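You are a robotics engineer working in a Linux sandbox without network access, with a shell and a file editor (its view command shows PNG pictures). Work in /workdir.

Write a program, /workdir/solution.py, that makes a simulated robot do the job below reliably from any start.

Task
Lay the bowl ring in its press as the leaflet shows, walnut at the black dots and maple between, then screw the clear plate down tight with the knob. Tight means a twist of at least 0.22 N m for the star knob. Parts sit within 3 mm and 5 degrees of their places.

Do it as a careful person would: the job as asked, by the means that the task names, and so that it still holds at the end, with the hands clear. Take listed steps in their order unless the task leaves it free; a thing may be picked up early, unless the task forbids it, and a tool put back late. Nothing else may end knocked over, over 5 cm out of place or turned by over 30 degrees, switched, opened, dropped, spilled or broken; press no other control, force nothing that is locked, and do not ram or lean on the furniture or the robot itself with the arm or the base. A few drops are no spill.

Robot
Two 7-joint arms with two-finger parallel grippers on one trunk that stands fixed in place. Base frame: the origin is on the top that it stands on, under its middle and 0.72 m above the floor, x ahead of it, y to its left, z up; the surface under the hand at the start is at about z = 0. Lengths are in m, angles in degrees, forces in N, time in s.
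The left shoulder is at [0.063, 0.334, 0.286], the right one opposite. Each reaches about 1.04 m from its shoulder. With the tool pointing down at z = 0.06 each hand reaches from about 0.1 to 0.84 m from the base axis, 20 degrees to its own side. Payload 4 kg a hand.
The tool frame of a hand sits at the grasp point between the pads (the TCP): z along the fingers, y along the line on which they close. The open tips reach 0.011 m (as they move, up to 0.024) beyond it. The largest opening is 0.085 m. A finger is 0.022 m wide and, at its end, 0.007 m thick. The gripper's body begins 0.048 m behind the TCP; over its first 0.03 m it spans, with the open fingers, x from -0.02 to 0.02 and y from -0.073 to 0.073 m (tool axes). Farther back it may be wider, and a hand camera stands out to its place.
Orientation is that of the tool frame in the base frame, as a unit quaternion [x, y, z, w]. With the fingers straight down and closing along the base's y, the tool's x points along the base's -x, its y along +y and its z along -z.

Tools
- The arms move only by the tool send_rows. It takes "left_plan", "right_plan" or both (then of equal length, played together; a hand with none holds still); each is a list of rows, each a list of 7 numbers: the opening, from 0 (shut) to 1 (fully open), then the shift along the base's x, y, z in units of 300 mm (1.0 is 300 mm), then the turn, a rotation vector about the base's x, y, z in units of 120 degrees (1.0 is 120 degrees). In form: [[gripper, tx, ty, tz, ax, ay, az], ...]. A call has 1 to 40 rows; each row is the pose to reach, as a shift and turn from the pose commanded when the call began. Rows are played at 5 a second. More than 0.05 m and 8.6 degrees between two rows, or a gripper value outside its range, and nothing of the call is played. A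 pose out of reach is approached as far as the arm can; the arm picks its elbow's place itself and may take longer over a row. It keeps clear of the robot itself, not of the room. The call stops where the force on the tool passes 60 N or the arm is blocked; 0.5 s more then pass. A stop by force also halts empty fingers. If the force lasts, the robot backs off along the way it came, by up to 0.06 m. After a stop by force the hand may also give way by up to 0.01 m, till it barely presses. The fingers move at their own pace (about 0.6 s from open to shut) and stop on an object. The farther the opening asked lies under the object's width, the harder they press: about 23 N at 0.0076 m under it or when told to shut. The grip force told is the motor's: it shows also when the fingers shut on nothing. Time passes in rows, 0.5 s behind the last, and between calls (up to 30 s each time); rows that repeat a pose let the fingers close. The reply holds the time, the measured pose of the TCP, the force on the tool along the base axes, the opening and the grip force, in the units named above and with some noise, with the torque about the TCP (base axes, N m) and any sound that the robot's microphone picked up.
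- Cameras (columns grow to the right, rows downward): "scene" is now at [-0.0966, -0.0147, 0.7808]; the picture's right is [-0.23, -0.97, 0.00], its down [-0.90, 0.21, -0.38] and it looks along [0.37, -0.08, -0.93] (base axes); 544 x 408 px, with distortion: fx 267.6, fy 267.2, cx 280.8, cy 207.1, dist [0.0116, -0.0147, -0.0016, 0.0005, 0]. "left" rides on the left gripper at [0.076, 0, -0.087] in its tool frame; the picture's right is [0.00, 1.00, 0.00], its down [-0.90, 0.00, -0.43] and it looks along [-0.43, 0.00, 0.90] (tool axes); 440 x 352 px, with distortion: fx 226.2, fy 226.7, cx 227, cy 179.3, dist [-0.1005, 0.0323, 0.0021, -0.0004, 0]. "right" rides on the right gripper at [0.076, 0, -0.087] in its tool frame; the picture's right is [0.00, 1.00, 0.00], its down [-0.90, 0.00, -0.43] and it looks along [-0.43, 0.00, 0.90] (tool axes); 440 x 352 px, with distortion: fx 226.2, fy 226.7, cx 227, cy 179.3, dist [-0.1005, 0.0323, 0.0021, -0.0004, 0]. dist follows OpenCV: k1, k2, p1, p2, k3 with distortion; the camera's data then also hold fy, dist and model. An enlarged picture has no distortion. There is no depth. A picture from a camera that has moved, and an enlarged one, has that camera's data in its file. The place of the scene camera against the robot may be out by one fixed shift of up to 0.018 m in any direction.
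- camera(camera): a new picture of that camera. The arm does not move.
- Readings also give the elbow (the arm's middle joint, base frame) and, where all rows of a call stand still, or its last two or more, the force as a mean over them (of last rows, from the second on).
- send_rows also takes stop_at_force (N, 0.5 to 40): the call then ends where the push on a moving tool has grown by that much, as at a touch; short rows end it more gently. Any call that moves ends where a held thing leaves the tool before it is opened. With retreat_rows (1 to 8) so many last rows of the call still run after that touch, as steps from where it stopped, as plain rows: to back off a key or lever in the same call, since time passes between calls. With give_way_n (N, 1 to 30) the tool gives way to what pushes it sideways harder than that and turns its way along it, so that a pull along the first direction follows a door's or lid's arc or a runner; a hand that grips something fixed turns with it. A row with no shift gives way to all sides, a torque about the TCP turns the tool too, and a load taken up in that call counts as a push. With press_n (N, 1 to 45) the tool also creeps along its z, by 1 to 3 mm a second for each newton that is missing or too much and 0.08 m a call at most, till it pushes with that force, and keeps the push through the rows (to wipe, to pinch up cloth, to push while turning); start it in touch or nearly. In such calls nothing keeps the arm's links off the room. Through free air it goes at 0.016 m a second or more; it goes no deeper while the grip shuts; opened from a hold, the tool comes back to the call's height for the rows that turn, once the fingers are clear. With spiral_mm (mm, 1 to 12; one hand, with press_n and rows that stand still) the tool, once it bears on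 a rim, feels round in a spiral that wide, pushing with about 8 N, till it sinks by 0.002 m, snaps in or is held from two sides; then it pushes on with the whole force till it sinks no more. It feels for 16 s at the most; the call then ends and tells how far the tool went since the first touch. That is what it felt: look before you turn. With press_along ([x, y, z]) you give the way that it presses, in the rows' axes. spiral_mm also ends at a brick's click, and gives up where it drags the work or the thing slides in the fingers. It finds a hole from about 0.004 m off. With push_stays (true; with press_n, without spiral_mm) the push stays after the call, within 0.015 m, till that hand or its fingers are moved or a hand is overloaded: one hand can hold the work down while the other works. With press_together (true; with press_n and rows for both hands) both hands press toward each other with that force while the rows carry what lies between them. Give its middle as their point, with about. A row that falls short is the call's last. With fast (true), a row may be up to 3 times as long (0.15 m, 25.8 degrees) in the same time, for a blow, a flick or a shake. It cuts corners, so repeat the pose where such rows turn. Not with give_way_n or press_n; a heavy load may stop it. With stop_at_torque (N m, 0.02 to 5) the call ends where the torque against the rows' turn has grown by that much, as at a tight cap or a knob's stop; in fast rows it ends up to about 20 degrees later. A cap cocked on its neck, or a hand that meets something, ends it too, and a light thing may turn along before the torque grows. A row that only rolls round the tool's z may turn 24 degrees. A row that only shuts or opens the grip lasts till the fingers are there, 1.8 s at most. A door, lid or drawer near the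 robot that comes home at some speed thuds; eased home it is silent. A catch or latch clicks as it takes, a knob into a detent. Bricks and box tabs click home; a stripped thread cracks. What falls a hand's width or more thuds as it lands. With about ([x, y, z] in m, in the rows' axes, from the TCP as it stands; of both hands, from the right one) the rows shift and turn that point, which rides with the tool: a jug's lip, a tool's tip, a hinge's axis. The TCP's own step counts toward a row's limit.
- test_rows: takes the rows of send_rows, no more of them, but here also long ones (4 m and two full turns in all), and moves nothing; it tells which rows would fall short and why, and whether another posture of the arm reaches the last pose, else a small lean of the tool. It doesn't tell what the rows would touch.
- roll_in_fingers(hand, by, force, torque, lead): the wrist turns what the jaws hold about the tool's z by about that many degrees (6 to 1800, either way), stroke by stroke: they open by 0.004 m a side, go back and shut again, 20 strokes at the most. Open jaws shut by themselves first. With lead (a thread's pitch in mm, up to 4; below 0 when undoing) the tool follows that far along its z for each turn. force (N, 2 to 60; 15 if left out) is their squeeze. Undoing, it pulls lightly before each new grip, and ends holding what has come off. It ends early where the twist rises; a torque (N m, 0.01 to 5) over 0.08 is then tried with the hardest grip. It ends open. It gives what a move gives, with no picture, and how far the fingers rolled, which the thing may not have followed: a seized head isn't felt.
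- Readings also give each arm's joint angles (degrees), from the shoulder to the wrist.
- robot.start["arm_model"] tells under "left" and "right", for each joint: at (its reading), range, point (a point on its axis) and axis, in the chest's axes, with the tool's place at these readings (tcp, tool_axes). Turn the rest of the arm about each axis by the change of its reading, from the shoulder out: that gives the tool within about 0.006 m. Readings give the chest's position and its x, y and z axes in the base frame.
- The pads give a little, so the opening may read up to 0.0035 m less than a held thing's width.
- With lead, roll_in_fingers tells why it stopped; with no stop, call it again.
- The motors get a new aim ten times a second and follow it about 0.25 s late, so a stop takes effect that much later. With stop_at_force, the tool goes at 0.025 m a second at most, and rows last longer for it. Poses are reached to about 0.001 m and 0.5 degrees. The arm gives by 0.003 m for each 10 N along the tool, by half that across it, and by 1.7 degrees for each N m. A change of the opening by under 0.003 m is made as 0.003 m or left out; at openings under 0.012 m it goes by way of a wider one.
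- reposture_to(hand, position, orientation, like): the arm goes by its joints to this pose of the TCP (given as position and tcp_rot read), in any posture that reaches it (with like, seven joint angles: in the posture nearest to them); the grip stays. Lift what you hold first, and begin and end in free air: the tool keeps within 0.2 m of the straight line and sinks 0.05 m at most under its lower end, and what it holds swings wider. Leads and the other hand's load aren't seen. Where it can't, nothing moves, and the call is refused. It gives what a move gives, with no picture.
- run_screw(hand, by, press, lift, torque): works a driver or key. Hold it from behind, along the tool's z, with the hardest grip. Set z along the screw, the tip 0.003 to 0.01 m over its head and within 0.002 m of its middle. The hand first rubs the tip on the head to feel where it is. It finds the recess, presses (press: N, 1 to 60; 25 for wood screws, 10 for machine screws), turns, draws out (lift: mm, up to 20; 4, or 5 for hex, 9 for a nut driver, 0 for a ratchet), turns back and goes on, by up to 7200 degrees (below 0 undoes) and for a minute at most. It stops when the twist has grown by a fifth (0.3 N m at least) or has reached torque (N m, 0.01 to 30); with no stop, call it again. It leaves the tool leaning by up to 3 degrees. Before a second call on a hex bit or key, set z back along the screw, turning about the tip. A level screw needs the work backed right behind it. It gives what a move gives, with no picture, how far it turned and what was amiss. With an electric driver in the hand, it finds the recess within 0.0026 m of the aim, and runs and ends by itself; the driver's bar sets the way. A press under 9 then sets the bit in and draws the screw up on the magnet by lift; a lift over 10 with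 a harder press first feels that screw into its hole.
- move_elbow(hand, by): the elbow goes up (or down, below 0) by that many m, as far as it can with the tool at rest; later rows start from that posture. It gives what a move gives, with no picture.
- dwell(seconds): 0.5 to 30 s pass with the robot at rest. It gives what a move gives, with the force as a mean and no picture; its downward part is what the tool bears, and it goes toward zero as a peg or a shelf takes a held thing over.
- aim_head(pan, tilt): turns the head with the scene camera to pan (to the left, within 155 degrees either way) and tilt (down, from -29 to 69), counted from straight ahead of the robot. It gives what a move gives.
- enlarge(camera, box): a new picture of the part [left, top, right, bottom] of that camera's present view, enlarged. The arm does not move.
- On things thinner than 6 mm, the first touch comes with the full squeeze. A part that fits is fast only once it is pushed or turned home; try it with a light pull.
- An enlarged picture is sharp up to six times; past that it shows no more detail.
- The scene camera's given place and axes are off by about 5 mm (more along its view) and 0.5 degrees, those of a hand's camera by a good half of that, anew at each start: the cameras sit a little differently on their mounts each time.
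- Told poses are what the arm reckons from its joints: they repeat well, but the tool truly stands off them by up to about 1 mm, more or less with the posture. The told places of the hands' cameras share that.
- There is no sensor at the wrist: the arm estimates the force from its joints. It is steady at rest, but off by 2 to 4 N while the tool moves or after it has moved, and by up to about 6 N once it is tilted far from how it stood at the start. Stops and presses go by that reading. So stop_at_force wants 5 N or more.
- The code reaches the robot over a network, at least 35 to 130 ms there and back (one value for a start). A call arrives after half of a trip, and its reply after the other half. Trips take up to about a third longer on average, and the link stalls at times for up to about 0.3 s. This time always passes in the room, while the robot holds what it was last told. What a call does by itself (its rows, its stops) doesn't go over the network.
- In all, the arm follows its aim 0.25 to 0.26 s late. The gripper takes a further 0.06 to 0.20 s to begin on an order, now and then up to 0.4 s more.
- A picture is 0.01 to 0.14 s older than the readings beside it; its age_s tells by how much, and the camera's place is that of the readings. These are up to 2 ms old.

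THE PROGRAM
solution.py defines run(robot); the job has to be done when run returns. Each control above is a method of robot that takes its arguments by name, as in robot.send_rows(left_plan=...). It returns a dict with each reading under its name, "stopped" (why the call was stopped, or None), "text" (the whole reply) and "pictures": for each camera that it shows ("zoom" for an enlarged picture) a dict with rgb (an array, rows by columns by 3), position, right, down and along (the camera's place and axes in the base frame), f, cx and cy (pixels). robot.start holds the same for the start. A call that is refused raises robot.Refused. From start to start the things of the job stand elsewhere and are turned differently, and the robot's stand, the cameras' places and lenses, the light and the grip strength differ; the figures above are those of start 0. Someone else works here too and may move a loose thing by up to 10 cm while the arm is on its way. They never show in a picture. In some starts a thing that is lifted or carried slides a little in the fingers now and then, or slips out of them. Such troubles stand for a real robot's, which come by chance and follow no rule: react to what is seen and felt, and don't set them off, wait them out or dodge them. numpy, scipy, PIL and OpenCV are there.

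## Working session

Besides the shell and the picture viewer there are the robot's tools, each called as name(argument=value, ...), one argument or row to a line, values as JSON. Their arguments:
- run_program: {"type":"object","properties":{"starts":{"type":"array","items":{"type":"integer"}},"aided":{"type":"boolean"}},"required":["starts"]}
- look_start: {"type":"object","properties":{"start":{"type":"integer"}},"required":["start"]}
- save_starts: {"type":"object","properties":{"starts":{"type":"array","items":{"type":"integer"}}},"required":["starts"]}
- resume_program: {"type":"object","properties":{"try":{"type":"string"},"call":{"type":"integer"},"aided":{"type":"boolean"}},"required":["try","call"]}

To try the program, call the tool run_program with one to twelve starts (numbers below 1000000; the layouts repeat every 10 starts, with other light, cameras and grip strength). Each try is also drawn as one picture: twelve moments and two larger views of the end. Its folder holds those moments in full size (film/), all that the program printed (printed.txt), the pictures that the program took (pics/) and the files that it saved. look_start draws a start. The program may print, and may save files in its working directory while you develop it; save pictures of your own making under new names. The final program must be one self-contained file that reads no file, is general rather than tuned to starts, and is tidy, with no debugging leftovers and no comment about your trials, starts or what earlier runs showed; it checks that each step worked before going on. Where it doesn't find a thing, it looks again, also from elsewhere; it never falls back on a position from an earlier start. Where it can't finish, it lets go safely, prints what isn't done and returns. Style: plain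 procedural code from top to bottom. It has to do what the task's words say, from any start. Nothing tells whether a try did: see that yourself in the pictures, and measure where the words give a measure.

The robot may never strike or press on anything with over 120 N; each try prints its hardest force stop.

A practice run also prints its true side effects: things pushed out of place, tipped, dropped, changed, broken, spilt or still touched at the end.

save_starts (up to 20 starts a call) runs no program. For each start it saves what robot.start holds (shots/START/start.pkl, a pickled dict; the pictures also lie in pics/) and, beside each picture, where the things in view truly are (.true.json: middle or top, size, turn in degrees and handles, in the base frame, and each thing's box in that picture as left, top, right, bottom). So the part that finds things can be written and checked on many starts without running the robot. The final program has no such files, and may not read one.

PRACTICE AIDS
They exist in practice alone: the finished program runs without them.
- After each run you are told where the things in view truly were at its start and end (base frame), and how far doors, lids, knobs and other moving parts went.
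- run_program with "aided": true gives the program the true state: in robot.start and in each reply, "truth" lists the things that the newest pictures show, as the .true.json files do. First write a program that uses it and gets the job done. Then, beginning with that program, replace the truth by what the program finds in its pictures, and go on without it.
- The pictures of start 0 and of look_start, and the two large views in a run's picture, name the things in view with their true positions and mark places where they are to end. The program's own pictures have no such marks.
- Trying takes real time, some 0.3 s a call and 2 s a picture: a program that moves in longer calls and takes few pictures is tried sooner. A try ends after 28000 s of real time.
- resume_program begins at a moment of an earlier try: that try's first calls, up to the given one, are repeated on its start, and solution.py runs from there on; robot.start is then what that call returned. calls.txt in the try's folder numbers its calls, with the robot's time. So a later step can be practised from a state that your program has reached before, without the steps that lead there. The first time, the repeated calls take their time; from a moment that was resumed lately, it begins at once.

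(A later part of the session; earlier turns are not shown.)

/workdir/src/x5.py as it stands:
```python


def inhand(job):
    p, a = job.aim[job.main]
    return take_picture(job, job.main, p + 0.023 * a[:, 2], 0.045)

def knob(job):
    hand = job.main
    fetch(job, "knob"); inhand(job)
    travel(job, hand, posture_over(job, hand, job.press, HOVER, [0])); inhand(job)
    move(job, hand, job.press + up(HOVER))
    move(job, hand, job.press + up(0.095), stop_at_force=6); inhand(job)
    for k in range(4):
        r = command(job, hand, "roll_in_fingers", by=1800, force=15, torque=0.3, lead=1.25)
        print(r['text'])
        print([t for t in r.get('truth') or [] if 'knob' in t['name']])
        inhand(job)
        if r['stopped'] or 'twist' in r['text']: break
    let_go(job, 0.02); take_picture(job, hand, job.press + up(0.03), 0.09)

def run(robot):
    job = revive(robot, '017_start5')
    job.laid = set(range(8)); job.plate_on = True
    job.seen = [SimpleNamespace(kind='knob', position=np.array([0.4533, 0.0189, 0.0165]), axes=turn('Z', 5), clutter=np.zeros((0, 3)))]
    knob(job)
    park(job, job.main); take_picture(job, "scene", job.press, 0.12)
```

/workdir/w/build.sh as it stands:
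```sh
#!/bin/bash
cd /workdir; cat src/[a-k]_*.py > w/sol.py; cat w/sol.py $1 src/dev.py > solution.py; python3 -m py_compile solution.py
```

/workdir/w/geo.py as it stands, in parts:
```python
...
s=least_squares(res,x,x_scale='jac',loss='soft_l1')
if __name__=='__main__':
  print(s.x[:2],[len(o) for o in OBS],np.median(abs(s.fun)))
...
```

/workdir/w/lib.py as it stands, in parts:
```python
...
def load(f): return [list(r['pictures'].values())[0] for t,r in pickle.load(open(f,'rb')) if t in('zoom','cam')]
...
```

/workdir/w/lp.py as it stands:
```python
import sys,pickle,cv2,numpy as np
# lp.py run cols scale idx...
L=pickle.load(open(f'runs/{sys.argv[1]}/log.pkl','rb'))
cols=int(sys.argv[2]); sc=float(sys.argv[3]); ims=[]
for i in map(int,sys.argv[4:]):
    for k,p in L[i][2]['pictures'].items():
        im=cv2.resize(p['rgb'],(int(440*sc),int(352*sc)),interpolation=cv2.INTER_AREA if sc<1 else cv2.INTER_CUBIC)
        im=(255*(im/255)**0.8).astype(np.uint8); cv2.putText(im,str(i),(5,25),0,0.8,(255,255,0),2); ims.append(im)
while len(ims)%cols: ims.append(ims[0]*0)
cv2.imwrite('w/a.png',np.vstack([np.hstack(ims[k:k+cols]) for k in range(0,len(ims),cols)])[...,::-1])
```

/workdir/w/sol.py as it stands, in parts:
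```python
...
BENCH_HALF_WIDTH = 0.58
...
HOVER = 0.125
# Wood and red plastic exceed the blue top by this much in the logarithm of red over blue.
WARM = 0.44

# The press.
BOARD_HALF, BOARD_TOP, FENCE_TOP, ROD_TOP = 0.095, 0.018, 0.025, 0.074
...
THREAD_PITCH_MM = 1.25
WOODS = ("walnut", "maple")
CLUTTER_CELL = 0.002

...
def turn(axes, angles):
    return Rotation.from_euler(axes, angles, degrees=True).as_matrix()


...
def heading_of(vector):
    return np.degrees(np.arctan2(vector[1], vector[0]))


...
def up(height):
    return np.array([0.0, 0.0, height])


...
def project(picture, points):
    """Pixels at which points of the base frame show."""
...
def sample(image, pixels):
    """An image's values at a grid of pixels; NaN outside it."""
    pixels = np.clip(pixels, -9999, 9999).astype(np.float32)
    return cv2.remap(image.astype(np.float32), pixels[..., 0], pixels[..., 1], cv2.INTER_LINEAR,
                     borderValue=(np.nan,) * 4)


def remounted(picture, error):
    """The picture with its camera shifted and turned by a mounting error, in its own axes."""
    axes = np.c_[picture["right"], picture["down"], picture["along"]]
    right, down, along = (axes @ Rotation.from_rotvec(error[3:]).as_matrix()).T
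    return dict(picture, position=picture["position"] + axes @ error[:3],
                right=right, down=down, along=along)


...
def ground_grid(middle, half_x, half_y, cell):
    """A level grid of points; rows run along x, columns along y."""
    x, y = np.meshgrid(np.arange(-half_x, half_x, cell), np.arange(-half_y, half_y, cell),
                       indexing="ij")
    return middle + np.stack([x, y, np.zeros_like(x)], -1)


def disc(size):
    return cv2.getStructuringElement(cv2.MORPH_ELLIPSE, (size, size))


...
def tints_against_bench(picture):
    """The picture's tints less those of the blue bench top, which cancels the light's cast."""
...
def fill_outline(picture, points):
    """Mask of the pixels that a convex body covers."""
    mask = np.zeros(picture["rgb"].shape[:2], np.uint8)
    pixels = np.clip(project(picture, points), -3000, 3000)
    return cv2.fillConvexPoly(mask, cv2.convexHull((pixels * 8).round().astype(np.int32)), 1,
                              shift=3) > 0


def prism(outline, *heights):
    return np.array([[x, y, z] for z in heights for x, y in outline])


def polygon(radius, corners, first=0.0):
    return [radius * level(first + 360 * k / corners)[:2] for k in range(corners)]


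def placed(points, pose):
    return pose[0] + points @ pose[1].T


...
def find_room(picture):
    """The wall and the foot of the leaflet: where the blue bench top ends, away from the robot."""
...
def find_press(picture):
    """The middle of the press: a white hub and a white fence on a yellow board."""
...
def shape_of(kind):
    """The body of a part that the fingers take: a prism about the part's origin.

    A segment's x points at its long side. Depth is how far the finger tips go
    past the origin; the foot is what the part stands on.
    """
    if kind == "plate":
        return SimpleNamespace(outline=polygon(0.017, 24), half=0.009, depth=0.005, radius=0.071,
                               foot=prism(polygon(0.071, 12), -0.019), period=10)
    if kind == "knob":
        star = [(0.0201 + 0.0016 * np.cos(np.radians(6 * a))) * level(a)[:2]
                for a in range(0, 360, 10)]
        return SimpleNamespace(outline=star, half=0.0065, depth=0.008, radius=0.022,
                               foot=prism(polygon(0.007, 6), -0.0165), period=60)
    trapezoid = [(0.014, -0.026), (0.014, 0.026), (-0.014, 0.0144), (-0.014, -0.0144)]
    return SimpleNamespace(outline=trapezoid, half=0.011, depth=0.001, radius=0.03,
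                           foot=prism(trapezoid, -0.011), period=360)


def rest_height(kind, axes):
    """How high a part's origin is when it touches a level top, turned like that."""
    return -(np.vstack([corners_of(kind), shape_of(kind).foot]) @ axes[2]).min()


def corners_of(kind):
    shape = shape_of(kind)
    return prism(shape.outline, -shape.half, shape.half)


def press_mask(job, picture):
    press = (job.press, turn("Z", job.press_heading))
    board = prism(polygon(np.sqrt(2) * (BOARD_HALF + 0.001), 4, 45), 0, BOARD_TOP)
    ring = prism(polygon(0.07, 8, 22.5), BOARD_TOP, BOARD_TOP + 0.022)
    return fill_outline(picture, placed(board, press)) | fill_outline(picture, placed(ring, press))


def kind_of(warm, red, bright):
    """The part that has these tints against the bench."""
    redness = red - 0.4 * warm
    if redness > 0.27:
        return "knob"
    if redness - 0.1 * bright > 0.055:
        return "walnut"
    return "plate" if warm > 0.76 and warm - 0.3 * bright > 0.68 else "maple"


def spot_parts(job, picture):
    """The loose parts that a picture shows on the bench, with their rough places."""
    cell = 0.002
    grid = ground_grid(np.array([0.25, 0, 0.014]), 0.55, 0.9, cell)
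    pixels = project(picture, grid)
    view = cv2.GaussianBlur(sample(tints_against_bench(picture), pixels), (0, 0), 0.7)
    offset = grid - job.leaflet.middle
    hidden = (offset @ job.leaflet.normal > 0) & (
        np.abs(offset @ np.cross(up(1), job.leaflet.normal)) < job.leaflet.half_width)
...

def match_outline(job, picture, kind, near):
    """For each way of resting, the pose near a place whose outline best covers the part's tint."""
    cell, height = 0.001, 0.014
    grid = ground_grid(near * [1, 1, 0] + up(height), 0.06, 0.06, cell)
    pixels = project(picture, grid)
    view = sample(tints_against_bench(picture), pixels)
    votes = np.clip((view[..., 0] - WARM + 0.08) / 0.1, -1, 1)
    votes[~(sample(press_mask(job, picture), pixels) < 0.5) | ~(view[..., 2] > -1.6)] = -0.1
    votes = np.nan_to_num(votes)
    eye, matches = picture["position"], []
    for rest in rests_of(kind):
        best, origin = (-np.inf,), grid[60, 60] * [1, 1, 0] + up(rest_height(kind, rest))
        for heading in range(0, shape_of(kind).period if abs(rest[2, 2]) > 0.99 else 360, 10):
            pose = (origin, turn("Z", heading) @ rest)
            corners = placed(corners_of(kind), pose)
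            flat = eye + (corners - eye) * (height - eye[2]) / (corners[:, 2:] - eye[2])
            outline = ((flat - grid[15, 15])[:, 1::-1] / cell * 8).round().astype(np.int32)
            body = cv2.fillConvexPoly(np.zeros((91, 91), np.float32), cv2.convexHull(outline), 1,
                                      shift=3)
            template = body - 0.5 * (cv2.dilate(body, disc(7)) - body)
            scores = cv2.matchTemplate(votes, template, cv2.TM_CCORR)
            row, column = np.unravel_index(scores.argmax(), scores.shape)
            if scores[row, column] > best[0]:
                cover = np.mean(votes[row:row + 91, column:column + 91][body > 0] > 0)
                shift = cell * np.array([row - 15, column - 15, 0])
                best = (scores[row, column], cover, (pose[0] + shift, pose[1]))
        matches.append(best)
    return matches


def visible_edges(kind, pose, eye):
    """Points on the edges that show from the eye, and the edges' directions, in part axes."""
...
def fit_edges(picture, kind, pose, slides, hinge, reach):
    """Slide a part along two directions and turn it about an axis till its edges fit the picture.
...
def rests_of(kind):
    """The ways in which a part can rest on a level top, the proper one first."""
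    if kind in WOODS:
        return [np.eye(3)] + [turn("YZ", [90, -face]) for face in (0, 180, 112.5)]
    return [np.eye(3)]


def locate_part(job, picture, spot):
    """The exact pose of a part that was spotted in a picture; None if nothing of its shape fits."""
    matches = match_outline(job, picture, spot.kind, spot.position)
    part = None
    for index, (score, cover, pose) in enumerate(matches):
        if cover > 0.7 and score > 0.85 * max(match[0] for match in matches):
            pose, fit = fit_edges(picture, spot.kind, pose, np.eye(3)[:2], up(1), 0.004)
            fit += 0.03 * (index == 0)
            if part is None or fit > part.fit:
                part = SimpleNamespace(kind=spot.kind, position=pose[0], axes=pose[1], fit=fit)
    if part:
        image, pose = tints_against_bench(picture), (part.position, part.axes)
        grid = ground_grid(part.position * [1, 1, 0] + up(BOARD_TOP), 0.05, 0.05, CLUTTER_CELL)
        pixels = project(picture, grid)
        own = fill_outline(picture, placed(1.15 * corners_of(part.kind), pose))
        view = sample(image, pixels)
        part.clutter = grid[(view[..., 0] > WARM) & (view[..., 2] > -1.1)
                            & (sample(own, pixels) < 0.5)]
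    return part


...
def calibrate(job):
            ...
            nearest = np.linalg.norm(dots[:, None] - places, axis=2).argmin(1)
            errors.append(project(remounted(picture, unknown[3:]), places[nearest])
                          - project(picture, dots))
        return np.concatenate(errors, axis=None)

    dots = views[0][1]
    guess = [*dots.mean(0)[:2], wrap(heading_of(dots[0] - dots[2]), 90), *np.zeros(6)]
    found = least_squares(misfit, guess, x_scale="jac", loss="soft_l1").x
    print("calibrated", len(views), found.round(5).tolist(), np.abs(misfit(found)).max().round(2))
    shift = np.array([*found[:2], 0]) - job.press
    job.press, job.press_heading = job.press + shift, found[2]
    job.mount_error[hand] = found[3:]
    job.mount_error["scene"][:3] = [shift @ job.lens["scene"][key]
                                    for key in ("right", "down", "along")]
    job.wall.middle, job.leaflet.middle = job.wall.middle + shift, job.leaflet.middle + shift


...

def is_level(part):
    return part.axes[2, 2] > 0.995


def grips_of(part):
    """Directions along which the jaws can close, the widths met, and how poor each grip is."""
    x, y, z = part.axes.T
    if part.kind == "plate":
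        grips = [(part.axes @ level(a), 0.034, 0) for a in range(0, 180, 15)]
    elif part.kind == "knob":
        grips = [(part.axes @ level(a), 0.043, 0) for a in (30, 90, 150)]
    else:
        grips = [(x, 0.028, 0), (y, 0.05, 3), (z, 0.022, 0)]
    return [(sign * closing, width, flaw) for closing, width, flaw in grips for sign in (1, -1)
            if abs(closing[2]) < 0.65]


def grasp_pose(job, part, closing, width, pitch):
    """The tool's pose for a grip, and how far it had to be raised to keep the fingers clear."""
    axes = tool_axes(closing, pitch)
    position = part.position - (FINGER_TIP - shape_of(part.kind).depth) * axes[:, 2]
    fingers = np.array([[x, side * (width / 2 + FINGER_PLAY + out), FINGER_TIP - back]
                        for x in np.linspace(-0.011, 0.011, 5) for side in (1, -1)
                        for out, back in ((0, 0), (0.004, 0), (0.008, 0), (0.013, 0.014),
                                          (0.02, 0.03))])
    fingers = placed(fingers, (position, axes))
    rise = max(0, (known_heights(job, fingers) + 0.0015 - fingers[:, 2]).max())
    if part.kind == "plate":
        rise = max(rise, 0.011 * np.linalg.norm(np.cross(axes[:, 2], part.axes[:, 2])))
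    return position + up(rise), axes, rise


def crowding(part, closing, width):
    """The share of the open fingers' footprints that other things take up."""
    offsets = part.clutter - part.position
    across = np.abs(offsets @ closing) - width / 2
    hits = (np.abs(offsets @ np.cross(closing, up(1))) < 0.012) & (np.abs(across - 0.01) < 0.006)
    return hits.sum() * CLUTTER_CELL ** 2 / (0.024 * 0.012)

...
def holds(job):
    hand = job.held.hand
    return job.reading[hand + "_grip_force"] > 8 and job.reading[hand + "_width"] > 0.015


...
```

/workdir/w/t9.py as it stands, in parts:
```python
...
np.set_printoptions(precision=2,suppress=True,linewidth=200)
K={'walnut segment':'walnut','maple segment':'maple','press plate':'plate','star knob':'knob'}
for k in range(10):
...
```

```bash
cd /workdir && python3 - <<'E'
import re
p='src/e_parts.py'; s=open(p).read()
s=s.replace('''        return SimpleNamespace(outline=star, half=0.0065, depth=0.008, radius=0.022,
                               foot=prism(polygon(0.007, 6), -0.0165), period=60)''','''        foot = np.vstack([prism(polygon(0.0087, 12), -0.0165), prism(polygon(0.0215, 12), -0.0065)])
        return SimpleNamespace(outline=star, half=0.0065, depth=0.008, radius=0.022, foot=foot,
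                               period=60)''')
s=s.replace('''    return [np.eye(3)]


def locate_part''','''    if kind == "knob":
        return [np.eye(3), turn("Y", 180)] + [turn("YZ", [tilt, spin]) for tilt in (38, 90)
                                              for spin in (0, 20, 40)]
    return [np.eye(3)]


def knob_likeness(picture, pose):
    """How well the red star and the black collar, posed like that, agree with the picture."""
    rim = np.array(shape_of("knob").outline)
    lobes = [np.vstack([np.roll(rim, 3 - k, axis=0)[:7], [0, 0]]) for k in range(0, len(rim), 6)]
    star = np.any([fill_outline(picture, placed(prism(lobe, -0.0065, 0.0065), pose))
                   for lobe in lobes], axis=0)
    collar = fill_outline(picture, placed(prism(polygon(0.0087, 12), -0.0165, -0.0065), pose))
    if (picture["position"] - pose[0]) @ pose[1][:, 2] < -0.0065:
        star &= ~collar
    collar &= ~star
    warm, red, bright = np.moveaxis(tints_against_bench(picture), 2, 0)
    is_red = (red - 0.4 * warm > 0.2) & fill_outline(picture, placed(2 * corners_of("knob"), pose))
    is_black = (bright < -0.5) & ~is_red
    wrong = np.sum(star != is_red) + np.sum(collar & ~is_black) - 0.5 * np.sum(collar & is_black)
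    return 1 - wrong / max(is_red.sum(), 1)


def locate_part''')
s=s.replace('''            fit += 0.03 * (index == 0)
''','''            if spot.kind == "knob":
                pose, fit = fit_edges(picture, "knob", pose, np.eye(3)[:2], pose[1][:, 2], 0.005)
                pose, fit = fit_edges(picture, "knob", pose, np.eye(3)[:2], up(1), 0.002)
                fit *= knob_likeness(picture, pose)
            print("      ", index, round(score), round(cover, 2), round(fit, 3))
            fit += 0.03 * (index == 0)
''')
open(p,'w').write(s)
E
w/build.sh src/x5.py; cat > w/t10.py <<'E'
import sys,pickle,json,time; sys.path.insert(0,'w')
from sol import *
np.set_printoptions(precision=3,suppress=True,linewidth=200)
L=pickle.load(open('runs/017_start5/log.pkl','rb'))
found=np.array([0.31009, 0.14961, -0.32832, -0.00126, -0.00134, 0.00238, -0.00043, -0.00144, -0.00033])
job=SimpleNamespace(press=np.array([*found[:2],0]),press_heading=found[2]); job.wall,job.leaflet=find_room(L[0][2]['pictures']['scene'])
for i in (22,499,538,604,608,618,622,655,659,667,696,700,708,721,747,751,755,763):
    pic=L[i][2]['pictures']['zoom']; cam=L[i][1]['camera']
    if cam=='right': pic=remounted(pic,found[3:])
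    t=[t for t in L[i][2]['truth'] if t['name']=='star knob']
    for s in spot_parts(job,pic):
        if s.kind!='knob': continue
        t0=time.time(); f=locate_part(job,pic,s)
        print(i,cam,t and (t[0]['centre'],t[0]['tilt']), f and (f.position-0.005*f.axes[:,2],np.degrees(np.arccos(f.axes[2,2])).round(),round(heading_of(f.axes[:,2])),round(f.fit,2)),round(time.time()-t0,1))
E
python3 w/t10.py
```

```text
       0 1894 0.98 0.644
       1 1829 0.99 0.318
       2 1915 0.99 0.646
       3 1932 0.98 0.657
       4 1939 0.97 0.624
22 scene ([0.454, 0.02, 0.012], 0) (array([0.464, 0.021, 0.011]), np.float64(0.0), 0, np.float64(0.67)) 1.3
       0 1695 0.96 0.732
       1 1535 1.0 0.31
       2 1701 0.95 0.695
       3 1709 0.96 0.65
       4 1705 0.95 0.68
499 right ([0.454, 0.02, 0.012], 0) (array([0.453, 0.019, 0.011]), np.float64(0.0), 0, np.float64(0.76)) 1.1
       0 1731 0.96 0.736
       1 1553 0.99 0.31
       2 1739 0.95 0.724
       3 1744 0.95 0.692
       4 1745 0.95 0.661
538 right ([0.43, 0.0, 0.012], 0) (array([ 0.43 , -0.   ,  0.011]), np.float64(nan), 0, np.float64(0.77)) 1.1
       2 1245 0.95 0.574
       3 1304 0.97 0.666
       4 1276 0.98 0.666
       5 1149 0.83 0.254
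       6 1222 0.83 0.276
       7 1222 0.83 0.346
604 scene ([0.386, -0.041, 0.015], 38) (array([ 0.395, -0.041,  0.014]), np.float64(38.0), 10, np.float64(0.67)) 1.4
       0 1601 0.92 0.637
       1 1494 0.97 0.295
       2 1600 0.97 0.655
       3 1628 0.94 0.676
       4 1651 0.96 0.724
608 right ([0.386, -0.041, 0.015], 38) (array([ 0.386, -0.041,  0.014]), np.float64(38.0), 8, np.float64(0.72)) 1.0
       2 1462 0.98 0.655
       3 1340 0.94 0.52
       4 1423 0.96 0.672
       5 1367 0.93 0.325
       6 1468 0.95 0.366
       7 1468 0.95 0.578
618 scene ([0.382, -0.036, 0.015], 38) (array([ 0.391, -0.035,  0.014]), np.float64(38.0), 46, np.float64(0.67)) 1.3
       0 1716 0.96 0.672
       1 1565 0.99 0.31
       2 1734 0.95 0.717
       3 1718 0.95 0.67
       4 1712 0.97 0.679
622 right ([0.382, -0.036, 0.015], 38) (array([ 0.381, -0.036,  0.015]), np.float64(38.0), 35, np.float64(0.72)) 0.9
       5 977 0.9 0.792
       6 962 0.91 0.663
       7 962 0.91 0.79
655 left ([0.385, -0.035, 0.021], 90) (array([ 0.383, -0.031,  0.022]), np.float64(90.0), 56, np.float64(0.79)) 0.7
       6 586 0.78 0.158
       7 586 0.78 0.118
659 left ([0.385, -0.035, 0.021], 90) (array([ 0.384, -0.027,  0.021]), np.float64(90.0), 100, np.float64(0.16)) 0.5
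       2 1137 0.85 0.452
       3 1070 0.89 0.372
       4 1141 0.88 0.461
       5 1108 0.79 0.708
       6 1182 0.8 0.52
       7 1182 0.8 0.735
667 left ([0.385, -0.035, 0.021], 90) (array([ 0.384, -0.037,  0.021]), np.float64(90.0), 57, np.float64(0.73)) 1.2
       2 1143 0.86 0.426
       3 1143 0.86 0.447
       4 1153 0.85 0.433
       5 1195 0.91 0.722
       6 1234 0.91 0.525
       7 1234 0.91 0.725
696 left ([0.385, -0.035, 0.021], 90) (array([ 0.387, -0.033,  0.021]), np.float64(90.0), 55, np.float64(0.73)) 1.3
       0 1387 0.77 0.338
       1 1327 0.81 0.036
       2 1366 0.74 0.352
       3 1387 0.76 0.347
       4 1358 0.8 0.277
       5 1410 0.76 0.747
       6 1458 0.76 0.528
       7 1458 0.76 0.733
700 left ([0.385, -0.035, 0.021], 90) (array([ 0.38 , -0.038,  0.022]), np.float64(90.0), 57, np.float64(0.75)) 1.6
       2 1224 0.91 0.49
       3 1243 0.91 0.502
       4 1276 0.9 0.504
       5 1263 0.94 0.697
       6 1353 0.95 0.503
       7 1353 0.95 0.703
708 right ([0.385, -0.035, 0.021], 90) (array([ 0.385, -0.035,  0.021]), np.float64(90.0), 57, np.float64(0.7)) 1.3
       2 1064 0.8 0.353
       3 1065 0.82 0.308
       4 1070 0.81 0.31
       5 1203 0.95 0.673
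       6 1210 0.95 0.543
       7 1210 0.95 0.717
721 right ([0.368, -0.022, 0.021], 90) (array([ 0.368, -0.022,  0.021]), np.float64(90.0), 94, np.float64(0.72)) 1.3
       5 1543 0.75 0.453
       6 1548 0.73 0.234
       7 1548 0.73 0.462
747 left ([0.368, -0.022, 0.021], 90) (array([ 0.363, -0.015,  0.021]), np.float64(90.0), 94, np.float64(0.46)) 0.9
       2 1130 0.84 0.424
       3 1143 0.84 0.43
       4 1116 0.82 0.423
       5 1228 0.94 0.739
       6 1228 0.95 0.517
       7 1228 0.95 0.737
751 left ([0.368, -0.022, 0.021], 90) (array([ 0.367, -0.018,  0.022]), np.float64(90.0), 94, np.float64(0.74)) 1.4
       5 979 0.86 0.821
       6 954 0.86 0.559
       7 954 0.86 0.821
755 left ([0.368, -0.022, 0.021], 90) (array([ 0.364, -0.02 ,  0.022]), np.float64(90.0), 96, np.float64(0.82)) 0.8
       2 977 0.76 0.306
       3 1009 0.79 0.322
       4 1006 0.8 0.374
       5 999 0.72 0.614
       6 1032 0.72 0.463
       7 1032 0.72 0.649
763 left ([0.368, -0.022, 0.021], 90) (array([ 0.367, -0.023,  0.021]), np.float64(90.0), 95, np.float64(0.65)) 1.3/workdir/w/t10.py:14: RuntimeWarning: invalid value encountered in arccos
  print(i,cam,t and (t[0]['centre'],t[0]['tilt']), f and (f.position-0.005*f.axes[:,2],np.degrees(np.arccos(f.axes[2,2])).round(),round(heading_of(f.axes[:,2])),round(f.fit,2)),round(time.time()-t0,1))
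```

```bash
cd /workdir && cat > w/t11.py <<'E'
import sys,pickle,json,time; sys.path.insert(0,'w')
import sol
from sol import *
np.set_printoptions(precision=4,suppress=True,linewidth=200)
L=pickle.load(open('runs/017_start5/log.pkl','rb')); L2=pickle.load(open('runs/018_start5/log.pkl','rb'))
found=np.array([0.31009, 0.14961, -0.32832, -0.00126, -0.00134, 0.00238, -0.00043, -0.00144, -0.00033])
job=SimpleNamespace(press=np.array([*found[:2],0]),press_heading=found[2]); job.wall,job.leaflet=find_room(L[0][2]['pictures']['scene'])
sol.print=lambda *a:None
ims=[]
for i in (499,538,608,622,708,721):
    pic=remounted(L[i][2]['pictures']['zoom'],found[3:])
    s=[s for s in spot_parts(job,pic) if s.kind=='knob'][0]
    f=locate_part(job,pic,s); pose=(f.position,f.axes)
    c=project(pic,f.position); K=7
    M=np.float32([[K,0,250-K*c[0]],[0,K,250-K*c[1]]])
    im=cv2.warpAffine((255*(pic['rgb']/255)**0.7).astype(np.uint8),M,(500,500),flags=cv2.INTER_CUBIC) if 0 else None
    K=4; M=np.float32([[K,0,250-K*c[0]],[0,K,250-K*c[1]]])
    im=cv2.warpAffine((255*(pic['rgb']/255)**0.7).astype(np.uint8),M,(500,500),flags=cv2.INTER_CUBIC)
    pts,_=visible_edges('knob',pose,pic['position'])
    for p in project(pic,placed(pts,pose)):
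        cv2.circle(im,tuple(((p-c)*K+250).round().astype(int)),1,(0,255,0),-1)
    ims.append(im)
cv2.imwrite('w/a.png',np.vstack([np.hstack(ims[:3]),np.hstack(ims[3:])])[...,::-1])
E
python3 w/t11.py
```

```text
(no output)
```

View /workdir/w/a.png

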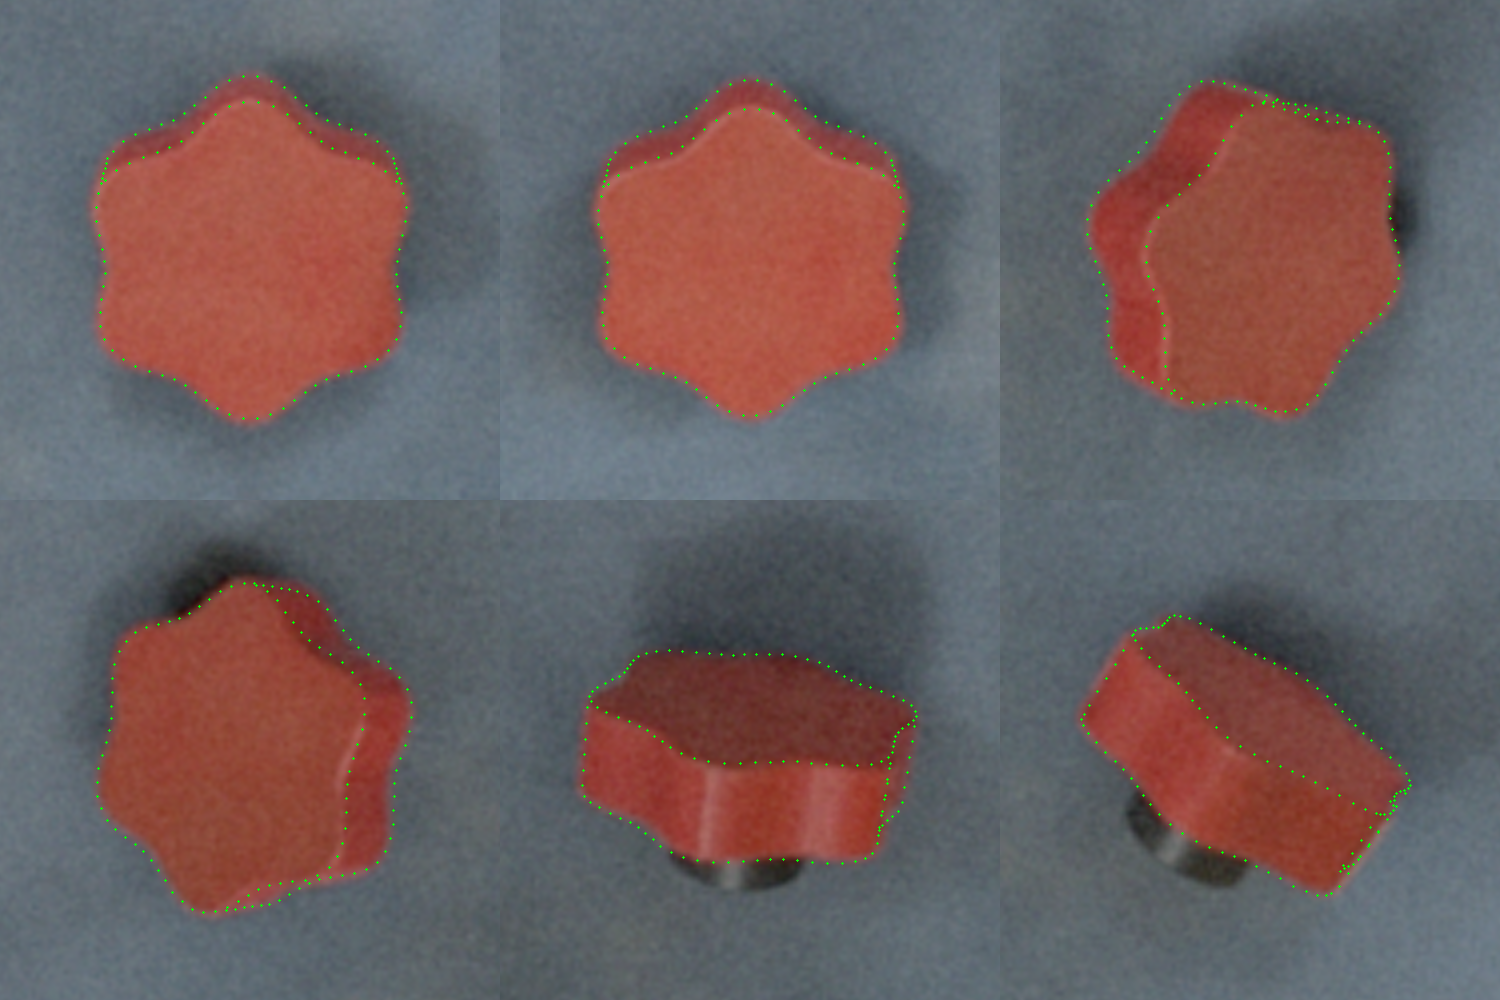

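```bash
cd /workdir && sed -n '516,587p' runs/017_start5/printed.txt | grep -B1 "look\|located" | cut -c1-120 | grep -v "^--"; python3 w/lp.py 017_start5 4 0.9 $(sed -n '516,587p' runs/017_start5/printed.txt | grep enlarge | awk '{print $1}' | tr -d '#' | head -12)
```

```text
   #353 enlarge 
   look left walnut []
   #354 enlarge 
   look left walnut []
   #362 enlarge 
   look left maple [('maple', array([ 0.606, -0.32 ]))]
   located [ 0.6155 -0.323   0.011 ] 18.9 [0. 0. 1.] 0.47
   #376 enlarge 
   look left maple [('maple', array([-0.095, -0.395]))]
   located [-0.0981 -0.401   0.011 ] -90.3 [0. 0. 1.] 0.26
   #385 enlarge 
   look left walnut [('walnut', array([0.091, 0.167]))]
   located [0.0874 0.1641 0.011 ] -114.1 [0. 0. 1.] 0.4
```

View /workdir/w/a.png

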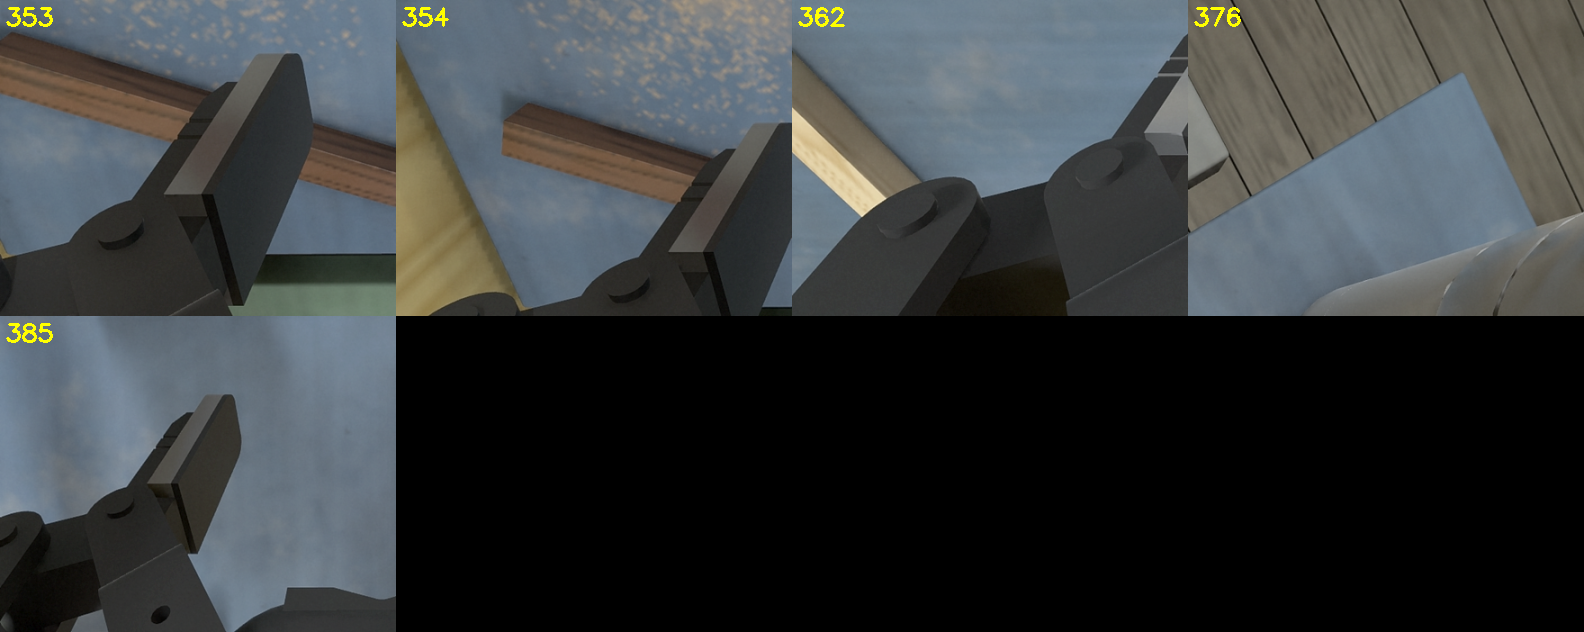

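```bash
cd /workdir && python3 - <<'E'
p='src/e_parts.py'; s=open(p).read()
a=s.index('def spot_parts'); b=s.index('def match_outline')
s=s[:a]+'''def beyond_leaflet(job, points):
    """Which points lie over or under the leaflet."""
    offset = points - job.leaflet.middle
    return (offset @ job.leaflet.normal > 0) & (
        np.abs(offset @ np.cross(up(1), job.leaflet.normal)) < job.leaflet.half_width)


def spot_parts(job, picture):
    """The loose parts that a picture shows on the bench: rough place, likely kind, and light."""
    cell = 0.002
    grid = ground_grid(np.array([0.25, 0, 0.014]), 0.55, 0.9, cell)
    pixels = project(picture, grid)
    view = cv2.GaussianBlur(sample(tints_against_bench(picture), pixels), (0, 0), 0.7)
    hidden = beyond_leaflet(job, grid) | ~(sample(press_mask(job, picture), pixels) < 0.5)
    hidden |= (grid - job.wall.middle) @ job.wall.normal > -0.02
    hidden |= np.abs((grid - job.press) @ np.cross(up(1), job.wall.normal)) > BENCH_HALF_WIDTH
    warm = (view[..., 0] > WARM) & (view[..., 2] > -1.5) & ~hidden
    solid = cv2.morphologyEx(np.uint8(warm), cv2.MORPH_OPEN, disc(7))
    count, labels, boxes, _ = cv2.connectedComponentsWithStats(solid)
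    spots = []
    for label in range(1, count):
        left, top, wide, high, area = boxes[label]
        if not 3.5e-4 < area * cell ** 2 < 7e-3 or max(wide, high) * cell > 0.14:
            continue
        window = np.s_[max(top - 12, 0):top + high + 12, max(left - 12, 0):left + wide + 12]
        blob = np.uint8(labels[window] == label)
        around = view[window][(cv2.dilate(blob, disc(21)) > cv2.dilate(blob, disc(7)))
                              & ~hidden[window]]
        bench = around[around[:, 0] < 0.2]
        on_bench = len(bench) > 0.25 * len(around)
        light = np.array([0, 0, 0.5 * np.median(bench[:, 2]) if on_bench else 0])
        points, colours = grid[window][blob > 0], view[window][blob > 0] - light
        lengthwise = np.linalg.svd(points - points.mean(0), full_matrices=False)[0][:, 0]
        pieces = max(1, round(area * cell ** 2 / 1.8e-3))
        for piece in np.array_split(np.argsort(lengthwise), pieces):
            tint = np.median(colours[piece], axis=0)
            kind = kind_of(*tint)
            on_plate = kind in LIGHT_KINDS and np.mean(around[:, 0] < WARM) > 0.7
            if (on_bench or on_plate) and tint[2] > -1.1:
                spots.append(SimpleNamespace(kind=kind, position=points[piece].mean(0), light=light))
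    return spots


'''+s[b:]
s=s.replace('''    """For each way of resting, the pose near a place whose outline best covers the part's tint."""''','''    """For each way of resting, the pose near a place whose outline best covers a part's tint."""''')
s=s.replace('''    votes = np.clip((view[..., 0] - WARM + 0.08) / 0.1, -1, 1)
''','''    votes = np.clip((view[..., 0] - WARM + 0.08) / 0.1, -1, 1)
    votes[(view[..., 1] - 0.4 * view[..., 0] > RED) != (kind == "knob")] = -1
''')
s=s.replace('''        best, origin = (-np.inf,), grid[60, 60] * [1, 1, 0] + up(rest_height(kind, rest))
''','''        best = SimpleNamespace(score=-np.inf)
        origin = grid[60, 60] * [1, 1, 0] + up(rest_height(kind, rest))
''')
s=s.replace('''            if scores[row, column] > best[0]:
                cover = np.mean(votes[row:row + 91, column:column + 91][body > 0] > 0)
                shift = cell * np.array([row - 15, column - 15, 0])
                best = (scores[row, column], cover, (pose[0] + shift, pose[1]))
''','''            if scores[row, column] > best.score:
                best = SimpleNamespace(
                    kind=kind, score=scores[row, column], axes=pose[1],
                    position=origin + cell * np.array([row - 15, column - 15, 0]),
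                    cover=np.mean(votes[row:row + 91, column:column + 91][body > 0] > 0))
''')
s=s.replace("if redness > 0.27:","if redness > RED:").replace("(red - 0.4 * warm > 0.2) &","(red - 0.4 * warm > RED) &")
a=s.index('def locate_part')
s=s[:a]+'''def is_level(part):
    return part.axes[2, 2] > 0.995


def locate_part(job, picture, spot):
    """The kind and exact pose of a part that was spotted in a picture; None if no shape fits."""
    kinds = LIGHT_KINDS if spot.kind in LIGHT_KINDS else [spot.kind]
    matches = [match for kind in kinds for match in match_outline(job, picture, kind, spot.position)]
    enough = 0.8 * max(match.score for match in matches)
    matches = [match for match in matches if match.cover > 0.7 and match.score > enough]
    for part in matches:
        pose = (part.position, part.axes)
        pose, part.fit = fit_edges(picture, part.kind, pose, np.eye(3)[:2], up(1), 0.004)
        if part.kind == "knob":
            for hinge, reach in ((pose[1][:, 2], 0.005), (up(1), 0.002)):
                pose, part.fit = fit_edges(picture, "knob", pose, np.eye(3)[:2], hinge, reach)
            part.fit *= knob_likeness(picture, pose)
        part.position, part.axes = pose
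        part.fit += 0.03 * is_level(part) - 0.05 * (part.kind != spot.kind)
    if not matches:
        return None
    part = max(matches, key=lambda match: match.fit)
    part.others = [(m.kind, round(float(m.fit), 2)) for m in matches if m is not part]
    image, pose = tints_against_bench(picture), (part.position, part.axes)
    core, own = (fill_outline(picture, placed(scale * corners_of(part.kind), pose))
                 for scale in (0.8, 1.15))
    if not core.any():
        return None
    if part.kind in WOODS:
        part.kind = wood_of(np.median(image[core], axis=0) - spot.light)
    grid = ground_grid(part.position * [1, 1, 0] + up(BOARD_TOP), 0.06, 0.06, CLUTTER_CELL)
    pixels = project(picture, grid)
    view = sample(image, pixels)
    part.clutter = grid[(view[..., 0] > WARM) & (view[..., 2] > -1.1) & (sample(own, pixels) < 0.5)]
    return part


'''
s=s.replace('''def beyond_leaflet''','''def wood_of(tint):
    return "walnut" if kind_of(*tint) == "walnut" else "maple"


def beyond_leaflet''')
open(p,'w').write(s)

p='src/a_head.py'; s=open(p).read()
s=s.replace('''# Wood and red plastic exceed the blue top by this much in the logarithm of red over blue.
WARM = 0.44
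''','''# Thresholds on the tints, against the blue top, of wood and brass and of red plastic.
WARM, RED = 0.44, 0.25
''').replace('''WOODS = ("walnut", "maple")
''','''WOODS, LIGHT_KINDS = ("walnut", "maple"), ("maple", "plate")
''')
open(p,'w').write(s)
p='src/g_fetch.py'; s=open(p).read()
s=s.replace('''def is_level(part):
    return part.axes[2, 2] > 0.995


''','')
open(p,'w').write(s)
E
w/build.sh src/x5.py; cat > w/t12.py <<'E'
import sys,pickle,json,time,glob,os,re; sys.path.insert(0,'w')
from sol import *
from multiprocessing import Pool
np.set_printoptions(precision=3,suppress=True,linewidth=200)
cv2.setNumThreads(1)
K={'walnut segment':'walnut','maple segment':'maple','press plate':'plate','star knob':'knob'}
def one(a):
    run,i,cam,pic,truth,job=a; out=[]
    for s in spot_parts(job,pic):
        c=project(pic,s.position)
        if abs(c[0]-220)>130 or abs(c[1]-176)>110: continue
        f=locate_part(job,pic,s)
        tr=[t for t in truth if t['name'] in K]
        t=min(tr,key=lambda t:np.linalg.norm(s.position[:2]-t['centre'][:2])) if tr else None
        if t and np.linalg.norm(s.position[:2]-t['centre'][:2])>0.035: t=None
        tk=t and K[t['name']]
        out.append((run,i,cam,tk,t and t['tilt'],t and t['centre'][2],s.kind,f and f.kind,f and round(float(f.fit),2),f and round(float(np.degrees(np.arccos(np.clip(f.axes[2,2],-1,1))))),f and t and round(1000*float(np.linalg.norm(f.position[:2]-t['centre'][:2])),1),f and f.others))
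    return out
if __name__=='__main__':
    jobs=[]
    for run in sys.argv[1:]:
        L=pickle.load(open(f'runs/{run}/log.pkl','rb'))
        if 'scene' not in L[0][2].get('pictures',{}) : continue
        pic=L[0][2]['pictures']['scene']
        job=SimpleNamespace(press=find_press(pic),press_heading=0); job.wall,job.leaflet=find_room(pic)
        line=[l for l in open(f'runs/{run}/printed.txt') if l.startswith('calibrated')]
        if line:
            l=line[0]; found=np.array([float(x) for x in re.findall(r'-?[\d.]+(?:e-?\d+)?',l[l.index('['):l.index(']')])])
            job.press=np.array([*found[:2],0]); job.press_heading=found[2]
        R=L[0][2]
        for i,(n,kw,r) in enumerate(L):
            if 'left_grip_force' in r: R=r
            if n=='enlarge' and 'truth' in r and R.get(kw['camera']+'_grip_force',0)<5:
                jobs.append((run,i,kw['camera'],r['pictures']['zoom'],r['truth'],job))
    print(len(jobs))
    with Pool(os.cpu_count()) as P: res=[x for o in P.map(one,jobs,chunksize=4) for x in o]
    pickle.dump(res,open('w/t12.pkl','wb'))
    import collections
    g=collections.defaultdict(list)
    for r in res: g[(r[2]=='scene',r[3])].append(r)
    for k,v in g.items():
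        fits=sorted(r[8] or 0 for r in v); print(k,len(v),fits[:6],'...',fits[len(fits)//2],'...',fits[-4:])
    for r in res:
        if r[3] and (r[7]!=r[3] or r[6]!=r[3] or abs(min(r[4],180-r[4])-min(r[9],180-r[9]))>10 or r[8]<0.55): print(r)
E
nproc; ls runs/*/log.pkl; time python3 w/t12.py 012_start4 012_start7 013_start4 014_start4 015_start7 016_start7 017_start5
```

```text
2
runs/004_start5/log.pkl
runs/005_start3/log.pkl
runs/006_start15/log.pkl
runs/007_start0/log.pkl
runs/008_start0/log.pkl
runs/009_start5/log.pkl
runs/010_start5/log.pkl
runs/011_start7/log.pkl
runs/012_start4/log.pkl
runs/012_start7/log.pkl
runs/013_start4/log.pkl
runs/014_start4/log.pkl
runs/015_start7/log.pkl
runs/016_start7/log.pkl
runs/017_start5/log.pkl
runs/018_start5/log.pkl
runs/019_start5/log.pkl
runs/020_start5/log.pklTraceback (most recent call last):
  File "/workdir/w/t12.py", line 28, in <module>
    l=line[0]; found=np.array([float(x) for x in re.findall(r'-?[\d.]+(?:e-?\d+)?',l[l.index('['):l.index(']')])])
                                                                                                  ~~~~~~~^^^^^
ValueError: substring not found

real	0m1.041s
user	0m0.881s
sys	0m0.252s
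```

```bash
cd /workdir && grep -h -A1 "^calibrated" runs/01[2-7]*/printed.txt | cut -c1-200; python3 - <<'E'
p='/workdir/w/t12.py'; s=open(p).read()
s=s.replace("l[l.index('['):l.index(']')])])","l[l.index('['):].split(']')[0])])")
open(p,'w').write(s)
E
time python3 w/t12.py 012_start4 012_start7 013_start4 014_start4 015_start7 016_start7 017_start5
```

```text
calibrated 4 [ 0.2116  0.1498 -0.2503  0.0004 -0.0028 -0.0008 -0.0029  0.0015  0.0005] 1.42
   #10 repos 29.2s r [0.0821, -0.1302, 0.2764] [1.0, 0.6, -1.4] 0.0851 0.0 [64, -13, -14, 123, -3, 69, -82]
--
calibrated 4 [ 3.109e-01  1.497e-01  1.621e-01  7.000e-04 -3.000e-04 -1.100e-03
 -3.900e-03 -2.000e-04 -2.000e-04] 0.77
--
calibrated 4 [0.31009, 0.14961, -0.32832, -0.00126, -0.00134, 0.00238, -0.00043, -0.00144, -0.00033] 0.84
   #10 repos 29.9s r [0.157, -0.1212, 0.2763] [0.8, 0.8, 0.5] 0.0853 0.0 [34, -8, -25, 119, -3, 68, -75]
361
(True, 'maple') 12 [0.59, 0.61, 0.63, 0.64, 0.64, 0.64] ... 0.66 ... [0.7, 0.7, 0.72, 0.75]
(True, 'walnut') 18 [0.65, 0.65, 0.65, 0.65, 0.65, 0.65] ... 0.67 ... [0.72, 0.72, 0.73, 0.73]
(True, 'plate') 6 [0.52, 0.54, 0.54, 0.54, 0.54, 0.57] ... 0.54 ... [0.54, 0.54, 0.54, 0.57]
(True, 'knob') 13 [0.68, 0.68, 0.68, 0.68, 0.7, 0.72] ... 0.76 ... [0.77, 0.77, 0.77, 0.77]
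(False, 'walnut') 30 [0.66, 0.66, 0.68, 0.68, 0.68, 0.68] ... 0.7 ... [0.72, 0.72, 0.72, 0.74]
(False, None) 113 [0, 0, 0, 0, 0, 0] ... 0.41 ... [0.55, 0.56, 0.56, 0.58]
(False, 'maple') 11 [0.36, 0.39, 0.65, 0.68, 0.72, 0.72] ... 0.72 ... [0.73, 0.73, 0.74, 0.75]
(False, 'plate') 5 [0.63, 0.7, 0.76, 0.77, 0.77] ... 0.76 ... [0.7, 0.76, 0.77, 0.77]
(False, 'knob') 45 [0, 0, 0, 0, 0, 0.15] ... 0.73 ... [0.84, 0.84, 0.84, 0.84]
('012_start4', 504, 'left', 'maple', 0, 0.011, 'walnut', 'walnut', 0.36, 0, 10.0, [('walnut', 0.24), ('walnut', 0.25), ('walnut', 0.19)])
('012_start4', 760, 'left', 'maple', 0, 0.011, 'maple', 'maple', 0.39, 0, 5.9, [('maple', 0.29), ('maple', 0.29), ('maple', 0.25), ('plate', 0.37)])
('012_start7', 17, 'scene', 'plate', 0, 0.014, 'plate', 'plate', 0.52, 0, 8.9, [('maple', 0.29), ('maple', 0.23), ('maple', 0.29)])
('017_start5', 20, 'scene', 'plate', 0, 0.014, 'plate', 'plate', 0.54, 0, 11.9, [('maple', 0.27), ('maple', 0.18), ('maple', 0.32)])
('017_start5', 438, 'left', 'plate', 0, 0.014, 'maple', 'plate', 0.7, 0, 2.5, [('maple', 0.35)])
('017_start5', 441, 'scene', 'plate', 0, 0.014, 'plate', 'plate', 0.54, 0, 12.0, [('maple', 0.27), ('maple', 0.18), ('maple', 0.27)])
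('017_start5', 452, 'scene', 'plate', 0, 0.014, 'plate', 'plate', 0.54, 0, 12.2, [('maple', 0.26), ('maple', 0.18), ('maple', 0.27)])
('017_start5', 463, 'scene', 'plate', 0, 0.014, 'plate', 'plate', 0.54, 0, 12.1, [('maple', 0.26), ('maple', 0.21), ('maple', 0.27)])
('017_start5', 659, 'left', 'knob', 90, 0.021, 'knob', 'knob', 0.15, 90, 13.4, [('knob', 0.11), ('knob', 0.11)])
('017_start5', 797, 'left', 'knob', 90, 0.021, 'knob', 'knob', 0.32, 38, 10.1, [])
('017_start5', 882, 'left', 'knob', 90, 0.021, 'knob', 'knob', 0.2, 38, 3.6, [])
('017_start5', 970, 'left', 'knob', 90, 0.021, 'knob', None, None, None, None, None)
('017_start5', 1057, 'left', 'knob', 90, 0.021, 'knob', None, None, None, None, None)
('017_start5', 1143, 'left', 'knob', 90, 0.021, 'knob', None, None, None, None, None)
('017_start5', 1229, 'left', 'knob', 90, 0.021, 'knob', None, None, None, None, None)
('017_start5', 1314, 'left', 'knob', 90, 0.021, 'knob', None, None, None, None, None)
real	1m7.393s
user	1m59.684s
sys	0m12.362s
```

```bash
cd /workdir && python3 - <<'E'
import pickle
res=pickle.load(open('w/t12.pkl','rb'))
f=sorted([r for r in res if r[3] is None and r[8]],key=lambda r:-r[8])[:14]
for r in f: print(r[:3],r[6:10])
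E
python3 w/lp.py 012_start4 4 0.9 504 760 $(python3 -c "
import pickle
res=pickle.load(open('w/t12.pkl','rb'))
print(*[r[1] for r in sorted([r for r in res if r[3] is None and r[8] and r[0]=='012_start4'],key=lambda r:-r[8])[:10]])")
```

```text
('012_start4', 240, 'left') ('maple', 'maple', 0.58, 0)
('012_start4', 202, 'left') ('maple', 'maple', 0.56, 0)
('012_start4', 240, 'left') ('maple', 'maple', 0.56, 90)
('017_start5', 1002, 'left') ('walnut', 'walnut', 0.55, 0)
('017_start5', 1089, 'left') ('walnut', 'walnut', 0.55, 0)
('017_start5', 1259, 'left') ('walnut', 'walnut', 0.55, 0)
('012_start4', 276, 'left') ('walnut', 'walnut', 0.54, 90)
('012_start4', 355, 'left') ('walnut', 'walnut', 0.54, 90)
('012_start4', 427, 'left') ('walnut', 'walnut', 0.54, 90)
('012_start4', 503, 'left') ('maple', 'walnut', 0.54, 90)
('017_start5', 342, 'left') ('walnut', 'maple', 0.54, 0)
('017_start5', 913, 'left') ('walnut', 'walnut', 0.54, 0)
('017_start5', 1001, 'left') ('walnut', 'walnut', 0.54, 0)
('017_start5', 1088, 'left') ('walnut', 'walnut', 0.54, 0)
```

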